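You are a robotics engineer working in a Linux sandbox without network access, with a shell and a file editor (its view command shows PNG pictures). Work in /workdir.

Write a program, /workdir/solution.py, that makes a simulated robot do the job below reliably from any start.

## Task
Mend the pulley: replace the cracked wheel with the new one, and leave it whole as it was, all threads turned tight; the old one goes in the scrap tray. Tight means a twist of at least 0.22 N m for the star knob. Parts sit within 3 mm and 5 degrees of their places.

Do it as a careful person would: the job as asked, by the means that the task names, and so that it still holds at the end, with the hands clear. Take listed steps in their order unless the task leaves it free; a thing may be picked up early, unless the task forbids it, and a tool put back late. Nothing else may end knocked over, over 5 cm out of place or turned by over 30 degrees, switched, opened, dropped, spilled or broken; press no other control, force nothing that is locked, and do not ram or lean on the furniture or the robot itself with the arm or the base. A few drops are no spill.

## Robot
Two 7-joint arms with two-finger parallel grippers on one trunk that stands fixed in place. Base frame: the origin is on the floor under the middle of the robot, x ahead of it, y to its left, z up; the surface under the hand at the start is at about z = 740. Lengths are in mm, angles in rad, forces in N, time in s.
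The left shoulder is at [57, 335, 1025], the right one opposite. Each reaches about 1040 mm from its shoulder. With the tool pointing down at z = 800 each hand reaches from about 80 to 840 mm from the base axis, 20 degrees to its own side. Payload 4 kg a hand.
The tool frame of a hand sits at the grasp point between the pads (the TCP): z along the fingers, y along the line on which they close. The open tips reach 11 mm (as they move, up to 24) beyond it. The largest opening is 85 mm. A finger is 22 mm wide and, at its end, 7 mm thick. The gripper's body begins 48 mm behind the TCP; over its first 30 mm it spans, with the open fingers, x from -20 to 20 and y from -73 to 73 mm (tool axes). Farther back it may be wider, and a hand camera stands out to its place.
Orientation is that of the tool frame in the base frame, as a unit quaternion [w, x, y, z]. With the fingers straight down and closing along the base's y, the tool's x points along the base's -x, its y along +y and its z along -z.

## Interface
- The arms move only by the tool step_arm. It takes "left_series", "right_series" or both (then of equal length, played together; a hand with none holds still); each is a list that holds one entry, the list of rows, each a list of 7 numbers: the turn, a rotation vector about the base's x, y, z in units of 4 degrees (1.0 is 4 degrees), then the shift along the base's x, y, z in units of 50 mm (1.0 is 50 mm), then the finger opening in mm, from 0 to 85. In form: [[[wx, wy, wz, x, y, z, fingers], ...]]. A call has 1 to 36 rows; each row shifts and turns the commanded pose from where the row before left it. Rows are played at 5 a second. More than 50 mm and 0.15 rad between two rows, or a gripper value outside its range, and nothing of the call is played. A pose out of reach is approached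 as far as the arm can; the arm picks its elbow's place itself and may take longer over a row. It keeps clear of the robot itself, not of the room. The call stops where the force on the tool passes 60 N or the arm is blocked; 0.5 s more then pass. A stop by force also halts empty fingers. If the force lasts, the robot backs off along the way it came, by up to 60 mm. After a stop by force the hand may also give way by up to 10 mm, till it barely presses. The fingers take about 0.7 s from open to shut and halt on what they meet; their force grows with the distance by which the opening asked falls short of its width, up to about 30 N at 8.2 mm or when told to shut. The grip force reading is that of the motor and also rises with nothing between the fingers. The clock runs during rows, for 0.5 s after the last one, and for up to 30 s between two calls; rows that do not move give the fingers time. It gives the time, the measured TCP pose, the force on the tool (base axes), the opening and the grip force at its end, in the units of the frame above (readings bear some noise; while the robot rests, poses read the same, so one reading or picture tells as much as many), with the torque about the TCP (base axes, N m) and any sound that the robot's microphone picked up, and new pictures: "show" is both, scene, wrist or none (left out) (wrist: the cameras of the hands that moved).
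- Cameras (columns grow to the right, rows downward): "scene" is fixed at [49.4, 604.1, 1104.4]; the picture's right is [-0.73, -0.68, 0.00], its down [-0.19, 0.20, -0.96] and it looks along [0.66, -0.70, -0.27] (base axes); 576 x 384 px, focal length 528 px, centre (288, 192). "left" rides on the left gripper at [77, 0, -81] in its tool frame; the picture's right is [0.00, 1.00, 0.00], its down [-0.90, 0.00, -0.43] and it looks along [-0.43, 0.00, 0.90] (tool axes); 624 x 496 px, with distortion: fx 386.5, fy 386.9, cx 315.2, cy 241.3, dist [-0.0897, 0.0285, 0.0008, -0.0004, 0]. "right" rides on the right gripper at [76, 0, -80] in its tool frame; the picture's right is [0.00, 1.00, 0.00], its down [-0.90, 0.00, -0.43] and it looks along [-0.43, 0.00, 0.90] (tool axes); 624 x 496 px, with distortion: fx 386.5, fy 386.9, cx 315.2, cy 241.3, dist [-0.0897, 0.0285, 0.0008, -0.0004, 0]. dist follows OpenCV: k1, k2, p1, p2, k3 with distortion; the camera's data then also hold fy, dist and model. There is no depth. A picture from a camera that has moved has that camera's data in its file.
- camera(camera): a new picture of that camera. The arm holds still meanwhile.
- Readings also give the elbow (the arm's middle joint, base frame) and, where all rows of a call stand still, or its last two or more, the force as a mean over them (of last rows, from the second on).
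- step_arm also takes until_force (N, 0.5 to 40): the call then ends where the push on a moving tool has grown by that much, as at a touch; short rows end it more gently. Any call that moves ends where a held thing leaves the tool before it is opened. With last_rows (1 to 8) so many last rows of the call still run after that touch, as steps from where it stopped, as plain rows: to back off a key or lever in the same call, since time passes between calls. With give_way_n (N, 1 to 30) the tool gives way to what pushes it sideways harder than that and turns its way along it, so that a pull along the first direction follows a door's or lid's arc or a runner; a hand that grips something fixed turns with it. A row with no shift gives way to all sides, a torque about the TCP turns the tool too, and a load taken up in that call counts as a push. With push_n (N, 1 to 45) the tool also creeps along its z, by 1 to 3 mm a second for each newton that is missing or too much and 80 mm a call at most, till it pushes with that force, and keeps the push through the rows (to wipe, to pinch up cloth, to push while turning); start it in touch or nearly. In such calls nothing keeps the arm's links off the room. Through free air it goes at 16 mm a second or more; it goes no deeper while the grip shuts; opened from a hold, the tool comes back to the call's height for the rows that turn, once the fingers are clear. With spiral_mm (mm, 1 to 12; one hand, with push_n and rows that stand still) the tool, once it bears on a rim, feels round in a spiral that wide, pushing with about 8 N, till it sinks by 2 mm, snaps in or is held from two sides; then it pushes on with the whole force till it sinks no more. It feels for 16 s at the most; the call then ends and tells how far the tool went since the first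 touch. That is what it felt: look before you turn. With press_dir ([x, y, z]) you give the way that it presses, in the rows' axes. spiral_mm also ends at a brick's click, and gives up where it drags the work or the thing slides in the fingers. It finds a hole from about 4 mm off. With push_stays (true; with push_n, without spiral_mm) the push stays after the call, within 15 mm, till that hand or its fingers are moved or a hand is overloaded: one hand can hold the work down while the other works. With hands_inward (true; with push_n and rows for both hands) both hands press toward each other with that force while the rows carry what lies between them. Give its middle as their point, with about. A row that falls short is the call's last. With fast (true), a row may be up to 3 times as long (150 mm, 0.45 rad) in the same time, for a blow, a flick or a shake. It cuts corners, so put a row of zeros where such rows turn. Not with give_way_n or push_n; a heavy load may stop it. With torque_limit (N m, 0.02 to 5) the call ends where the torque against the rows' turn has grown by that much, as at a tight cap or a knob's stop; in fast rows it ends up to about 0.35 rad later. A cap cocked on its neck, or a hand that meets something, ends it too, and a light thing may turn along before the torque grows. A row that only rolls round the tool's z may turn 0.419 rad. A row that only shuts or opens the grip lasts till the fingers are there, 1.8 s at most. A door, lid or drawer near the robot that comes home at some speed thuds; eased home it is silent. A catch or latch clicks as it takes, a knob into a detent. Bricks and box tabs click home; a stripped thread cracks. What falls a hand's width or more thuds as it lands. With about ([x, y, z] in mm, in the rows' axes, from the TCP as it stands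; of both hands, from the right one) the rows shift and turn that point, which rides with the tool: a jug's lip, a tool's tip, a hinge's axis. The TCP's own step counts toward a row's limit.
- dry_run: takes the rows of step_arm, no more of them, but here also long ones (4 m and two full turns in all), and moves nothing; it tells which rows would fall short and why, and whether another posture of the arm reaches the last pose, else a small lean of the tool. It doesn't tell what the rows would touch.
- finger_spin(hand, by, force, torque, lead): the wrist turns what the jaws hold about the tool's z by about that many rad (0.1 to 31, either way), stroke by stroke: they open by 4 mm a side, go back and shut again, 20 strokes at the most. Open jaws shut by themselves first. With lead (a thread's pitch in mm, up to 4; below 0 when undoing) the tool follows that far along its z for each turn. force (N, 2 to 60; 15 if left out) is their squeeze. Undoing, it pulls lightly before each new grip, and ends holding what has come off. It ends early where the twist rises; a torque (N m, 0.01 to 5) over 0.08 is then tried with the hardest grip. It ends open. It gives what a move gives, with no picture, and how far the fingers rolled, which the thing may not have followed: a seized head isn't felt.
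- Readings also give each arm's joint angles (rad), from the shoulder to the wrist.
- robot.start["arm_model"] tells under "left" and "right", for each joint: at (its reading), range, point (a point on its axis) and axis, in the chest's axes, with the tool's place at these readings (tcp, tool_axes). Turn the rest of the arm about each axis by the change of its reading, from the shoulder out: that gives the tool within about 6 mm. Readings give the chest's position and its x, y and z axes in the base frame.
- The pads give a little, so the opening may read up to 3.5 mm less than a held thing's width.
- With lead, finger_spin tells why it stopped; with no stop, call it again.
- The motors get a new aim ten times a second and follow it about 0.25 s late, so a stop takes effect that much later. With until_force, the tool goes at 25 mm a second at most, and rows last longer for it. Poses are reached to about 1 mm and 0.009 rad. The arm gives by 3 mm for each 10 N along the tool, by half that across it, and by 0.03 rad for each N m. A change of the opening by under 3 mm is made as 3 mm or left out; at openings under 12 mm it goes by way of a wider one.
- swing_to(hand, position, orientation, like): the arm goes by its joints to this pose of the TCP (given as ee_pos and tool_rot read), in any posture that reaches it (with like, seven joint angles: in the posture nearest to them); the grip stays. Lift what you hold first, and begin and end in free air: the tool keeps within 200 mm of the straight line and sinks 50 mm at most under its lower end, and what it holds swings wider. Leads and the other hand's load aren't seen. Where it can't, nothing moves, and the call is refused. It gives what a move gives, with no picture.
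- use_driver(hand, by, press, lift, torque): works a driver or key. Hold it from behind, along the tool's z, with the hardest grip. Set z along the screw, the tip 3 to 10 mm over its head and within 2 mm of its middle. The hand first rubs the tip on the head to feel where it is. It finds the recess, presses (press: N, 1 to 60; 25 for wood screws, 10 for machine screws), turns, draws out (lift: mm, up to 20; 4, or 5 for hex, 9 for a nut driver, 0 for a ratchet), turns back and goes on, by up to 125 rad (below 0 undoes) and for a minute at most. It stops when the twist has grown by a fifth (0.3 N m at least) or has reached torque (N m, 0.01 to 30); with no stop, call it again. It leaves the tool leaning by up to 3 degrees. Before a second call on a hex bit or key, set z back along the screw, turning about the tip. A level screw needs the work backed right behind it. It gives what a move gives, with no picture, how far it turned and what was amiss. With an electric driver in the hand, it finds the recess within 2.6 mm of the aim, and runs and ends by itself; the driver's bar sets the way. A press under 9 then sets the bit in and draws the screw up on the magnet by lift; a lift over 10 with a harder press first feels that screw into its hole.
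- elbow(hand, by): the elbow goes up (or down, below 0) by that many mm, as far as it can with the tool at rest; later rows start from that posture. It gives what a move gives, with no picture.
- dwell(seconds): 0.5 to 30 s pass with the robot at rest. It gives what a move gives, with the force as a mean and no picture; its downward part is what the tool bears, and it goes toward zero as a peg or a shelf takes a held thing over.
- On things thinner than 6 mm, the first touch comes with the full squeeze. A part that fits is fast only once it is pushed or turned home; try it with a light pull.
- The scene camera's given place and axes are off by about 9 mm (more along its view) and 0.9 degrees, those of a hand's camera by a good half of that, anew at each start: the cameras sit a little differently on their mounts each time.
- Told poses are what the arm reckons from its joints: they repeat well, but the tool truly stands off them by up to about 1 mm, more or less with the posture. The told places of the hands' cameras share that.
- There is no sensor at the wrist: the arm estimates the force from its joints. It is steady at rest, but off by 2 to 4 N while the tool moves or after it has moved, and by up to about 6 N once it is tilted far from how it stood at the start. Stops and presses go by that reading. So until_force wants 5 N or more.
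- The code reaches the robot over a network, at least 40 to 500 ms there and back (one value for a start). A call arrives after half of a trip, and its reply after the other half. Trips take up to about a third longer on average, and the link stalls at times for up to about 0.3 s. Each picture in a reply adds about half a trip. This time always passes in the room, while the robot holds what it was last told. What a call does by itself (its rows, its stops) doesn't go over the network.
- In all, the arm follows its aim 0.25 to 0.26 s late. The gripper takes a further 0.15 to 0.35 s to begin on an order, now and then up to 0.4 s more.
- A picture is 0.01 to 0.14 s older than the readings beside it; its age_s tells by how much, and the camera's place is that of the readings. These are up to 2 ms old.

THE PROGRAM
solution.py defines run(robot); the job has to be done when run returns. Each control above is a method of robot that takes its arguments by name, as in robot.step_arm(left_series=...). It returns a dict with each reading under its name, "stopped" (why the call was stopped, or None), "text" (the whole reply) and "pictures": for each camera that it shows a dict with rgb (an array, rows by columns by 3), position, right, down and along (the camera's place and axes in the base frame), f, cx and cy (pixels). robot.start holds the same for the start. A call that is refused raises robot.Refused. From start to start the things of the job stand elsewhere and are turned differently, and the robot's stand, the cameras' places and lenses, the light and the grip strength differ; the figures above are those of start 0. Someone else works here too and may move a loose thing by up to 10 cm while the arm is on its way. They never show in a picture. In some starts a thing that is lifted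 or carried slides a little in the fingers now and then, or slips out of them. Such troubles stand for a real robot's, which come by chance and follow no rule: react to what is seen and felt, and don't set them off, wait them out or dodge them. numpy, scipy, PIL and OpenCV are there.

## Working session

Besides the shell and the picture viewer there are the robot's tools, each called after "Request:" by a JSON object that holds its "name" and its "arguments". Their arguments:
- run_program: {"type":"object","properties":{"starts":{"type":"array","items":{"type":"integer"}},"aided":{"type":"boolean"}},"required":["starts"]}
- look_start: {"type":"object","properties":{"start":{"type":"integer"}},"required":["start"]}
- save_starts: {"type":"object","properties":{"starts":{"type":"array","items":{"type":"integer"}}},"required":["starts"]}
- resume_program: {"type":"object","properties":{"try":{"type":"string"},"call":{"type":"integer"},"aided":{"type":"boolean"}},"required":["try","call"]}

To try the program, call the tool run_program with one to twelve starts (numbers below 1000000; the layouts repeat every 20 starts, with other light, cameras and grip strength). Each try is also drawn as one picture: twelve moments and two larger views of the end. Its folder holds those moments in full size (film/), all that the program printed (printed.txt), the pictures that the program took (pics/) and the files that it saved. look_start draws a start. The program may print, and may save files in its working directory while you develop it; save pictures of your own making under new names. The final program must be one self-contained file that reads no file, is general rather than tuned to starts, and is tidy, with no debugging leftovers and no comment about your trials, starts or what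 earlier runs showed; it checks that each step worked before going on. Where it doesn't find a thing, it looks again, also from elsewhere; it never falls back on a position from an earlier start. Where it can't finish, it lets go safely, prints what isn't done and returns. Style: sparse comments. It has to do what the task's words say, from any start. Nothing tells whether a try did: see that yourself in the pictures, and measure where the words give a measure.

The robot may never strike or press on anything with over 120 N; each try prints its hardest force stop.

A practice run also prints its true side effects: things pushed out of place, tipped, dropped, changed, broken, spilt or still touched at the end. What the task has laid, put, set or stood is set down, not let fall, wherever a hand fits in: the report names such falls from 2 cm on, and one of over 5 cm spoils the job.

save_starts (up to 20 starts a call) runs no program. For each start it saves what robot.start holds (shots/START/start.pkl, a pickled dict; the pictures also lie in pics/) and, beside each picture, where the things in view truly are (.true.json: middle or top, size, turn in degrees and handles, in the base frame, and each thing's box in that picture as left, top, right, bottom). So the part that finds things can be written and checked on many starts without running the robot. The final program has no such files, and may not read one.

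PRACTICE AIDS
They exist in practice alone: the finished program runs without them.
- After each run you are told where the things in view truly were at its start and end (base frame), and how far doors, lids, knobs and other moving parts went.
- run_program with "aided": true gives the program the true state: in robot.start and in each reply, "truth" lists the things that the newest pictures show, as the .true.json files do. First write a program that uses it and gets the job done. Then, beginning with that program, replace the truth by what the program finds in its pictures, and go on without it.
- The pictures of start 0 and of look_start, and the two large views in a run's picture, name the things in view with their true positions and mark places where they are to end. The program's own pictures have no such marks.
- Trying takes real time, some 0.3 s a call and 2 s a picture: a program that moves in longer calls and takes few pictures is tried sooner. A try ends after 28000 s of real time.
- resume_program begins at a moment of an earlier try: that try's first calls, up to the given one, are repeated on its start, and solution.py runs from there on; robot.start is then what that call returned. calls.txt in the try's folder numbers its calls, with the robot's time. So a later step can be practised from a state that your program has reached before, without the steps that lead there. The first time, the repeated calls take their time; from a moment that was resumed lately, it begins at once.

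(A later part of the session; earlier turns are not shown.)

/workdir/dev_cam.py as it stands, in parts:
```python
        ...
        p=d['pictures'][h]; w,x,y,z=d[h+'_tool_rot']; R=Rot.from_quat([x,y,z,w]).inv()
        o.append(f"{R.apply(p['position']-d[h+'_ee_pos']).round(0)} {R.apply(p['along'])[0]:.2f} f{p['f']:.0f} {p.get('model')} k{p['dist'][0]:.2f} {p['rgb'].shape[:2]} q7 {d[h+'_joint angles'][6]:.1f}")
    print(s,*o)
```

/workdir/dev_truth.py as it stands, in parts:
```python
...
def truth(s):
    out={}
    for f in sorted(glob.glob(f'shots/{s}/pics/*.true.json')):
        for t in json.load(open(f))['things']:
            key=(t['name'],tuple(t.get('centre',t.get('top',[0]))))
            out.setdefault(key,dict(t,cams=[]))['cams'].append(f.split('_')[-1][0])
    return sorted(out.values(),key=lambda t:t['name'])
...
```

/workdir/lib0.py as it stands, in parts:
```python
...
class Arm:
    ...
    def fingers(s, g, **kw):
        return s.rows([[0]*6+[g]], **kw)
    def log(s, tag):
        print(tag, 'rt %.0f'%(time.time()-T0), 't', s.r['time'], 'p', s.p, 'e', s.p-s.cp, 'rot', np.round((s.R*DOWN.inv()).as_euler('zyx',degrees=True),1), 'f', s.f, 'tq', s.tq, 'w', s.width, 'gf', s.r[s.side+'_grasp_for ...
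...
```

View /workdir/view/a.png

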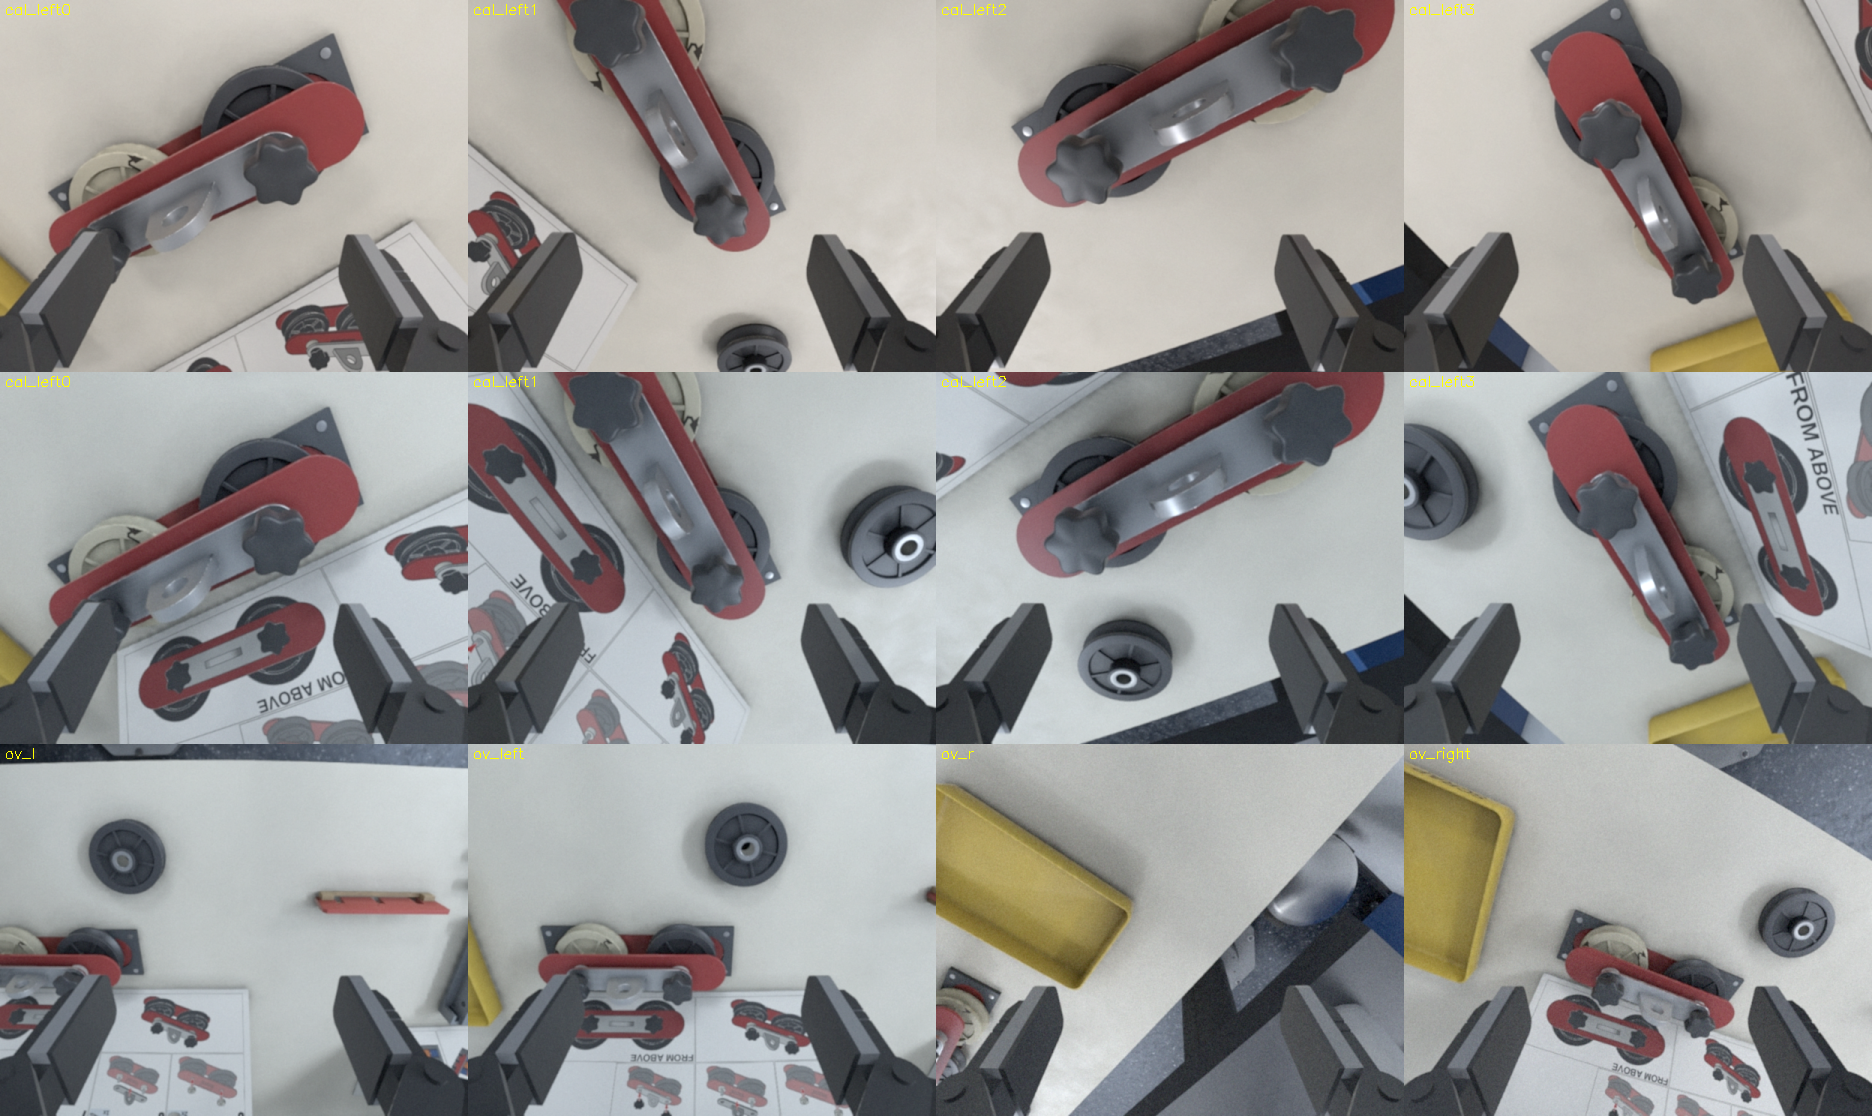

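```bash
mkdir -p /workdir/src && cd /workdir && cat > src/a_geom.py <<'E'
"""Mend the pulley: strip it down to the cracked wheel, swap that for the new one, and build it up again."""
import cv2
import numpy as np
from scipy import ndimage
from scipy.spatial.transform import Rotation

TABLE = 740.0
UP = np.array([0.0, 0.0, 1.0])


class Trouble(Exception):
    """A step did not work."""


# ---------------------------------------------------------------- poses

def turn(vector):
    return cv2.Rodrigues(np.asarray(vector, float))[0]


def turn_vector(matrix):
    return Rotation.from_matrix(matrix).as_rotvec()


def about_z(degrees):
    return turn(UP * np.radians(degrees))


def pose(position=(0, 0, 0), rotation=np.eye(3)):
    result = np.eye(4)
    result[:3, :3], result[:3, 3] = rotation, position
    return result


def inverse(frame):
    return pose(-frame[:3, :3].T @ frame[:3, 3], frame[:3, :3].T)


def apply(frame, points):
    return np.asarray(points, float) @ frame[:3, :3].T + frame[:3, 3]


def nudge(six):
    return pose(six[:3], turn(np.radians(six[3:6])))


def heading(vector):
    return np.degrees(np.arctan2(vector[1], vector[0]))


def tilt(frame):
    return np.degrees(np.arccos(np.clip(frame[2, 2], -1, 1)))


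def unit(vectors):
    return vectors / (np.linalg.norm(vectors, axis=-1, keepdims=True) + 1e-9)


def apart(a, b):
    return np.hypot(a[0] - b[0], a[1] - b[1])


# ---------------------------------------------------------------- shapes

class Slab:
    """A rounded rectangle or a star, extruded from z0 to z1, with round holes given as (x, radius)."""

    def __init__(self, a, b, corner, z0, z1, frame=np.eye(4), holes=(), lobes=0.0, step=2.5, drawn=True):
        self.half, self.corner, self.z0, self.z1 = np.array([a, b], float), corner, z0, z1
        self.frame, self.back = frame, inverse(frame)
        self.holes, self.lobes, self.step, self.drawn = holes, lobes, step, drawn
        self.rim, self.normals = self._outline()

    def flat_distance(self, xy):
        q = np.abs(xy) - (self.half - self.corner)
        outside = np.hypot(np.maximum(q[..., 0], 0), np.maximum(q[..., 1], 0))
        distance = outside + np.minimum(np.maximum(q[..., 0], q[..., 1]), 0) - self.corner
        if self.lobes:
            distance = distance + self.lobes * (1 - np.cos(6 * np.arctan2(xy[..., 1], xy[..., 0])))
        return distance

    def _outline(self):
        angles = np.linspace(0, 2 * np.pi, 2001)
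        rays = np.c_[np.cos(angles), np.sin(angles)] * self.half
        scale = np.ones(len(rays))
        for k in range(1, 18):
            scale -= np.sign(self.flat_distance(rays * scale[:, None])) / 2 ** k
        dense = rays * scale[:, None]
        run = np.r_[0, np.cumsum(np.linalg.norm(np.diff(dense, axis=0), axis=1))]
        picks = np.searchsorted(run, np.linspace(0, run[-1], max(12, int(run[-1] / self.step)), endpoint=False))
        along = unit(dense[picks + 1] - dense[picks])
        return dense[picks], np.c_[along[:, 1], -along[:, 0]]

    def distance(self, points):
        local = apply(self.back, points)
        flat = self.flat_distance(local[..., :2])
        high = np.maximum(self.z0 - local[..., 2], local[..., 2] - self.z1)
        return np.hypot(np.maximum(flat, 0), np.maximum(high, 0)) + np.minimum(np.maximum(flat, high), 0)

    def hides(self, points, eye):
        start = apply(self.back, points)
        ray = apply(self.back, eye) - start + 1e-9
        low = (np.r_[-self.half, self.z0 + 0.3] - start) / ray
        high = (np.r_[self.half, self.z1 - 0.3] - start) / ray
        near, far = np.maximum(np.minimum(low, high).max(1), 0), np.minimum(np.maximum(low, high).min(1), 1)
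        hit = far > near
        if hit.any():
            inside = start[hit, :2] + ray[hit, :2] * np.linspace(near[hit], far[hit], 7)[..., None]
            hit[hit] = (self.flat_distance(inside) < -0.4).any(0)
        return hit

    def edges(self, eye):
        """Points and tangents of the outline as seen from the eye."""
        eye = apply(self.back, eye)
        facing = ((eye[:2] - self.rim) * self.normals).sum(1) > 0
        tangents = np.c_[-self.normals[:, 1], self.normals[:, 0], np.zeros(len(facing))]
        points, ways = [], []
        for z, cap_seen in ((self.z0, eye[2] < self.z0), (self.z1, eye[2] > self.z1)):
            keep = facing != cap_seen
            points.append(np.c_[self.rim[keep], np.full(keep.sum(), z)])
            ways.append(tangents[keep])
            for x, radius in self.holes if cap_seen else ():
                angles = np.linspace(0, 2 * np.pi, 16, endpoint=False)
                points.append(np.c_[x + radius * np.cos(angles), radius * np.sin(angles), np.full(16, z)])
                ways.append(np.c_[-np.sin(angles), np.cos(angles), np.zeros(16)])
        heights = np.arange(self.z0 + self.step, self.z1 - 1, self.step)
        for xy in self.rim[facing != np.roll(facing, 1)]:
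            points.append(np.c_[np.tile(xy, (len(heights), 1)), heights])
            ways.append(np.tile(UP, (len(heights), 1)))
        return apply(self.frame, np.vstack(points)), np.vstack(ways) @ self.frame[:3, :3].T

    def hull(self):
        rims = [np.c_[self.rim, np.full(len(self.rim), z)] for z in (self.z0, self.z1)]
        return apply(self.frame, np.vstack(rims))


def disc(radius, z0, z1, x=0.0, y=0.0, **options):
    return Slab(radius, radius, radius, z0, z1, pose((x, y, 0)), **options)


STUD = 58.0
SHAPES = {
    'nest': [Slab(31, 37, 1, 0, 4, pose((s * 101, 0, 0)), step=4) for s in (-1, 1)],
    'frame': [Slab(112, 25, 25, 0, 4, step=5)] + [disc(r, z0, z1, s * STUD) for s in (-1, 1)
                                                 for r, z0, z1 in ((12, 4, 8), (7, 8, 50), (5, 50, 79))],
    'wheel': [disc(45, 0, 3, step=4), disc(38, 3, 18, drawn=False), disc(45, 18, 21, step=4),
              disc(15, 21, 32, holes=[(0, 7.5), (0, 12)])],
    'ring': [disc(12.5, 0, 9, holes=[(0, 7.5)], step=2)],
    'plate': [Slab(112, 25, 25, 0, 4, holes=[(-STUD, 5.5), (STUD, 5.5)], step=4), Slab(22, 7, 1, 4, 12, step=4)],
    'spacer': [disc(12, 0, 9, holes=[(0, 5.5)], step=2)],
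    'hanger': [Slab(73, 15, 15, 0, 4, holes=[(-STUD, 5.5), (STUD, 5.5)], step=3),
               Slab(19, 19, 19, -4, 4, pose((0, 0, 23), turn((np.pi / 2, 0, 0))), holes=[(0, 9)]),
               Slab(20, 4, 1, 4, 23, drawn=False)],
    'knob': [disc(9, 0, 12), disc(18, 12, 24, lobes=1.8, step=1.5)],
    'tray': [Slab(117.5, 67.5, 15, 0, 35, step=6)],
}


class Part:
    """A thing of the job, with its pose as last seen: origin in the middle of its foot, z up its axis."""

    def __init__(self, name, kind, frame=None):
        self.name, self.kind, self.pose = name, kind, frame
        self.slabs = SHAPES[kind]
        self.hull = np.vstack([slab.hull() for slab in self.slabs])

    @property
    def at(self):
        return self.pose[:3, 3]

    def edges(self, frame, eye):
        pieces = [slab.edges(apply(inverse(frame), eye)) for slab in self.slabs if slab.drawn]
        return np.vstack([p for p, _ in pieces]), np.vstack([t for _, t in pieces])

    def hides(self, frame, points, eye):
        back = inverse(frame)
        points, eye = apply(back, points), apply(back, eye)
        return np.any([slab.hides(points, eye) for slab in self.slabs], axis=0)

    def distance(self, points):
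        local = apply(inverse(self.pose), points)
        return np.min([slab.distance(local) for slab in self.slabs], axis=0)


def tip_reach(opening):
    """How far the fingertips stand beyond the TCP."""
    return np.interp(opening, [0, 10, 24, 32, 40, 50, 60, 85], [23.4, 23.8, 23.4, 22.8, 22, 20.5, 18.3, 10.8])


def finger_boxes(opening):
    """Lower and upper corners, in the tool frame, of boxes that cover the fingers."""
    tip, inner = tip_reach(opening), opening / 2
    one = [((-11, inner, tip - 38), (11, inner + 7.5, tip)),
           ((-11, inner + 5, tip - 40), (11, inner + 14, tip - 12)),
           ((-19, inner, -60), (19, inner + 24, tip - 38)),
           ((-19, inner, -80), (19, max(inner + 32, 62), tip - 52))]
    boxes = [(np.array(low, float), np.array(high, float)) for low, high in one]
    return boxes + [(np.array([a[0], -b[1], a[2]]), np.array([b[0], -a[1], b[2]])) for a, b in boxes]


E
cat > src/b_see.py <<'E'
# ---------------------------------------------------------------- seeing

class Shot:
    """A picture from a hand's camera. mount holds the measured error of that camera's told pose."""

    def __init__(self, picture, mount, tool, opening):
        self.rgb = np.asarray(picture['rgb'])
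        self.told = pose(picture['position'], np.column_stack([picture[k] for k in ('right', 'down', 'along')]))
        self.mount, self.tool, self.opening = mount, tool, opening
        self.focal = np.array([picture['f'], picture.get('fy', picture['f'])])
        self.centre = np.array([picture['cx'], picture['cy']])
        self.lens = np.asarray(picture.get('dist', np.zeros(5)), float)
        smooth = cv2.GaussianBlur(self.rgb.astype(np.float32), (0, 0), 0.8)
        self.colour = smooth / table_colour(smooth)
        self.tone = np.log(self.colour + 0.15)

    @property
    def camera(self):
        return self.told @ nudge(self.mount)

    def project(self, points):
        local = apply(inverse(self.camera), points)
        depth = np.maximum(local[..., 2], 1.0)
        x, y = np.clip(local[..., 0] / depth, -2, 2), np.clip(local[..., 1] / depth, -2, 2)
        k1, k2, p1, p2, k3 = self.lens
        r2 = x * x + y * y
        gain = 1 + r2 * (k1 + r2 * (k2 + r2 * k3))
        bent = np.stack([x * gain + 2 * p1 * x * y + p2 * (r2 + 2 * x * x),
                         y * gain + 2 * p2 * x * y + p1 * (r2 + 2 * y * y)], -1)
        return bent * self.focal + self.centre

    def shows(self, points):
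        """Which points lie in the picture and are not behind a finger."""
        pixels = self.project(points)
        seen = ((pixels > 4) & (pixels < np.array(self.rgb.shape[1::-1]) - 5)).all(-1)
        back = inverse(self.tool)
        start = apply(back, points)
        ray = apply(back, self.camera[:3, 3]) - start + 1e-9
        for low, high in finger_boxes(self.opening):
            a, b = (low - 1 - start) / ray, (high + 1 - start) / ray
            seen &= np.maximum(np.minimum(a, b).max(-1), 0) > np.minimum(np.maximum(a, b).min(-1), 1)
        return seen


def sample(image, pixels):
    grid = np.atleast_3d(pixels.T).T if pixels.ndim == 2 else pixels
    values = cv2.remap(image, np.ascontiguousarray(grid, np.float32), None, cv2.INTER_LINEAR,
                       borderMode=cv2.BORDER_REPLICATE)
    return values[0] if pixels.ndim == 2 else values


def table_colour(image):
    """The commonest bright, nearly grey colour."""
    pixels = image[::4, ::4].reshape(-1, 3) + 1
    pixels = pixels[pixels.min(1) / pixels.max(1) >= min(0.6, np.median(pixels.min(1) / pixels.max(1)))]
    light = pixels.sum(1)
    return np.median(pixels[light > 0.7 * np.percentile(light, 90)], axis=0)


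def visible_edges(part, frame, shot, others=()):
    eye = shot.camera[:3, 3]
    points, tangents = part.edges(frame, eye)
    world = apply(frame, points)
    keep = shot.shows(world) & ~part.hides(frame, world, eye)
    for other, its_frame in others:
        if other is not part and keep.any():
            keep[keep] = ~other.hides(its_frame, world[keep], eye)
    return points[keep], tangents[keep]


def edge_profiles(shot, frame, points, tangents, reach):
    """Contrast across the projected edge, at half-pixel steps to either side of it."""
    pixels = shot.project(apply(frame, points))
    along = unit(shot.project(apply(frame, points + 0.2 * tangents)) - pixels)
    across = np.c_[along[:, 1], -along[:, 0]]
    offsets = np.arange(-reach - 1.5, reach + 1.6, 0.5)
    line = pixels[:, None] + offsets[None, :, None] * across[:, None]
    tone = np.mean([sample(shot.tone, line + k * along[:, None]) for k in (-1.2, 0, 1.2)], axis=0)
    return pixels, across, offsets[2:-2], np.linalg.norm(tone[:, 4:] - tone[:, :-4], axis=-1)


def nearest_edges(shot, frame, points, tangents, reach):
    """For each model point: the likeliest edge in the picture, its normal, its weight and how far off it lies."""
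    pixels, across, offsets, contrast = edge_profiles(shot, frame, points, tangents, reach)
    before, middle, after = contrast[:, :-2], contrast[:, 1:-1], contrast[:, 2:]
    strength = middle ** 2 / (middle ** 2 + 0.09 ** 2)
    merit = ((middle >= before) & (middle > after)) * strength * middle ** 0.3
    best = np.argmax(merit * np.exp(-(offsets[1:-1] / reach) ** 2), axis=1)
    pick = np.arange(len(best)), best
    curve = np.minimum(before[pick] - 2 * middle[pick] + after[pick], -1e-6)
    miss = offsets[1:-1][best] + 0.5 * np.clip(0.5 * (before[pick] - after[pick]) / curve, -0.5, 0.5)
    return pixels + miss[:, None] * across, across, strength[pick] * (merit[pick] > 0), miss


def adjust(parts, shots, arrange, spread, reaches, scene=()):
    """Fit the model's edges to the pictures. arrange(numbers) returns the parts' poses for each shot."""
    spread = np.asarray(spread, float)
    numbers = np.zeros(len(spread))
    for reach in reaches:
        matches = []
        for i, (shot, frames) in enumerate(zip(shots, arrange(numbers))):
            others = list(zip(parts, frames)) + [(p, p.pose) for p in scene if p not in parts]
            for j, (part, frame) in enumerate(zip(parts, frames)):
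                points, tangents = visible_edges(part, frame, shot, others)
                if len(points):
                    matches.append((i, j, points) + nearest_edges(shot, frame, points, tangents, reach)[:3])
        if not matches:
            break

        def misses(trial):
            frames = arrange(trial)
            return np.concatenate([((shots[i].project(apply(frames[i][j], points)) - found) * across).sum(1)
                                   for i, j, points, found, across, _ in matches])

        trust = np.concatenate([match[-1] for match in matches])
        error = misses(numbers)
        slope = np.column_stack([(misses(numbers + 0.01 * axis) - error) / 0.01 for axis in np.eye(len(numbers))])
        step = np.zeros(len(numbers))
        for scale in np.geomspace(reach / 2, max(0.5, reach / 8), 6):
            weight = trust / (1 + ((error + slope @ step) / scale) ** 2)
            step = -np.linalg.solve(slope.T @ (slope * weight[:, None]) + np.diag(spread ** -2.0),
                                    slope.T @ (weight * error) + numbers / spread ** 2)
        numbers = numbers + step
    arrange(numbers)
    return numbers


def support(part, frame, shots, scene=()):
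    """The share of the part's outline that the pictures bear out."""
    votes = []
    for shot in shots:
        points, tangents = visible_edges(part, frame, shot, [(p, p.pose) for p in scene])
        if len(points):
            _, _, weight, miss = nearest_edges(shot, frame, points, tangents, 3)
            votes.extend(weight * np.exp(-(miss / 1.2) ** 2))
    return np.sum(votes) / max(len(votes), 20)


E
cat > dev_v.py <<'E'
import pickle,glob,sys,time
src=''.join(open('/workdir/src/'+f).read() for f in sorted(__import__('os').listdir('/workdir/src')) if f[0] in 'abcde' and f.endswith('.py'))
exec(compile(src,'src','exec'))
np.set_printoptions(precision=2,suppress=True,linewidth=200)
def load(f,mount):
    d=pickle.load(open(f,'rb'))
    s=Shot(d['pic'],mount,pose(d['p'],d['R']),d['width']); s.truth=d.get('truth'); s.name=f.split('/')[-1][:-4]; s.d=d
    if isinstance(s.truth,dict): s.truth=s.truth['things']
    return s
def draw(shot,parts,sc=2,crop=None):
    im=(255*np.clip(shot.rgb/table_colour(shot.rgb.astype('f'))*0.75,0,1)**0.7).astype(np.uint8)[...,::-1]
    im=cv2.resize(im,None,fx=sc,fy=sc,interpolation=cv2.INTER_CUBIC)
    for p in parts:
        pts,_=visible_edges(p,p.pose,shot,[(q,q.pose) for q in parts])
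        for u in shot.project(apply(p.pose,pts)):
            u=np.round((u+.5)*sc-.5).astype(int); cv2.circle(im,tuple(map(int,u)),1,(0,255,0),-1)
    if crop is not None: im=im[int(crop[1]*sc):int(crop[3]*sc),int(crop[0]*sc):int(crop[2]*sc)].copy()
    cv2.putText(im,getattr(shot,'name',''),(4,14),0,0.5,(0,255,255),1)
    return im
def sheet(ims,cols,name='a'):
    h=max(i.shape[0] for i in ims);w=max(i.shape[1] for i in ims)
    M=np.zeros((h*-(-len(ims)//cols),w*cols,3),np.uint8)
    for k,i in enumerate(ims): M[k//cols*h:k//cols*h+i.shape[0],k%cols*w:k%cols*w+i.shape[1]]=i
    cv2.imwrite('/workdir/view/'+name+'.png',M)
def P(kind,x,y,z,yaw=0): return Part(kind,kind,pose((x,y,z),about_z(yaw)))
E
cat > dev_dims.py <<'E'
exec(open('dev_v.py').read())
m=np.zeros(6)
D='runs/006_start0/'
shots=[load(D+n+'.pkl',m) for n in ['bare0','bare1','bare2','bare3','table0','table1','table2','table3','table4','old_40']]
parts=[P('plate',540,91,740,-90),P('hanger',461,90,740,-90),P('wheel',645,149,748),P('ring',645,149,780),P('spacer',541,341,740),P('spacer',470,341,740),P('wheel',643,301,740),P('ring',470,411,740),P('knob',541,271,740,-128+30),P('knob',470,271,740,-130+30),P('wheel',481,-70,740),P('frame',645,91,740,-90),P('nest',645,90,740,-90),P('tray',640,-200,740,0)]
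base=[p.pose for p in parts]
def arr(x):
    m[:]=x[:6]; return [base]*len(shots)
t=time.time()
print(adjust(parts,shots,arr,[8,8,8,1,1,1],[20,14,10,6,4,3]),time.time()-t)
m0=m.copy()
def arr(x):
    m[:]=m0+x[:6]
    for i,p in enumerate(parts): p.pose=base[i]@nudge([x[6+3*i],x[7+3*i],0,0,0,x[8+3*i]])
    return [[p.pose for p in parts]]*len(shots)
x=adjust(parts,shots,arr,[8,8,8,1,1,1]+[.5,.5,2]*len(parts),[4,3,3]);print(m,x[6:].reshape(-1,3).T)
for p in parts: print(p.kind,round(support(p,p.pose,shots,parts),2),end='; ')
sheet([draw(shots[i],parts,1.5,(0,0,624,400)) for i in (1,4,6,2)],2)
pickle.dump((m,[p.pose for p in parts]),open('view/fit0.pkl','wb'))
E
python3 dev_dims.py
```

```text
[-2.32  6.56 -2.88  0.18  0.31 -1.  ] 1.6905059814453125
[-2.11  6.64 -2.68  0.16  0.26 -0.98] [[-0.34 -0.44  0.06 -0.02  0.15  0.75  0.66  0.31 -0.18 -0.12 -0.26  0.26 -0.43 -0.29]
 [ 0.52  0.37  0.29  0.38  0.26  0.71  0.46  0.8  -0.45 -0.07  0.37  0.31 -0.46 -0.82]
 [ 0.36  0.49 -0.3  -0.2   0.07  0.14 -0.06 -0.24  1.15  0.82  0.04  0.34 -0.01 -0.48]]
plate 0.67; hanger 0.56; wheel 0.51; ring 0.54; spacer 0.47; spacer 0.44; wheel 0.51; ring 0.55; knob 0.43; knob 0.5; wheel 0.46; frame 0.53; nest 0.34; tray 0.49; 
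```

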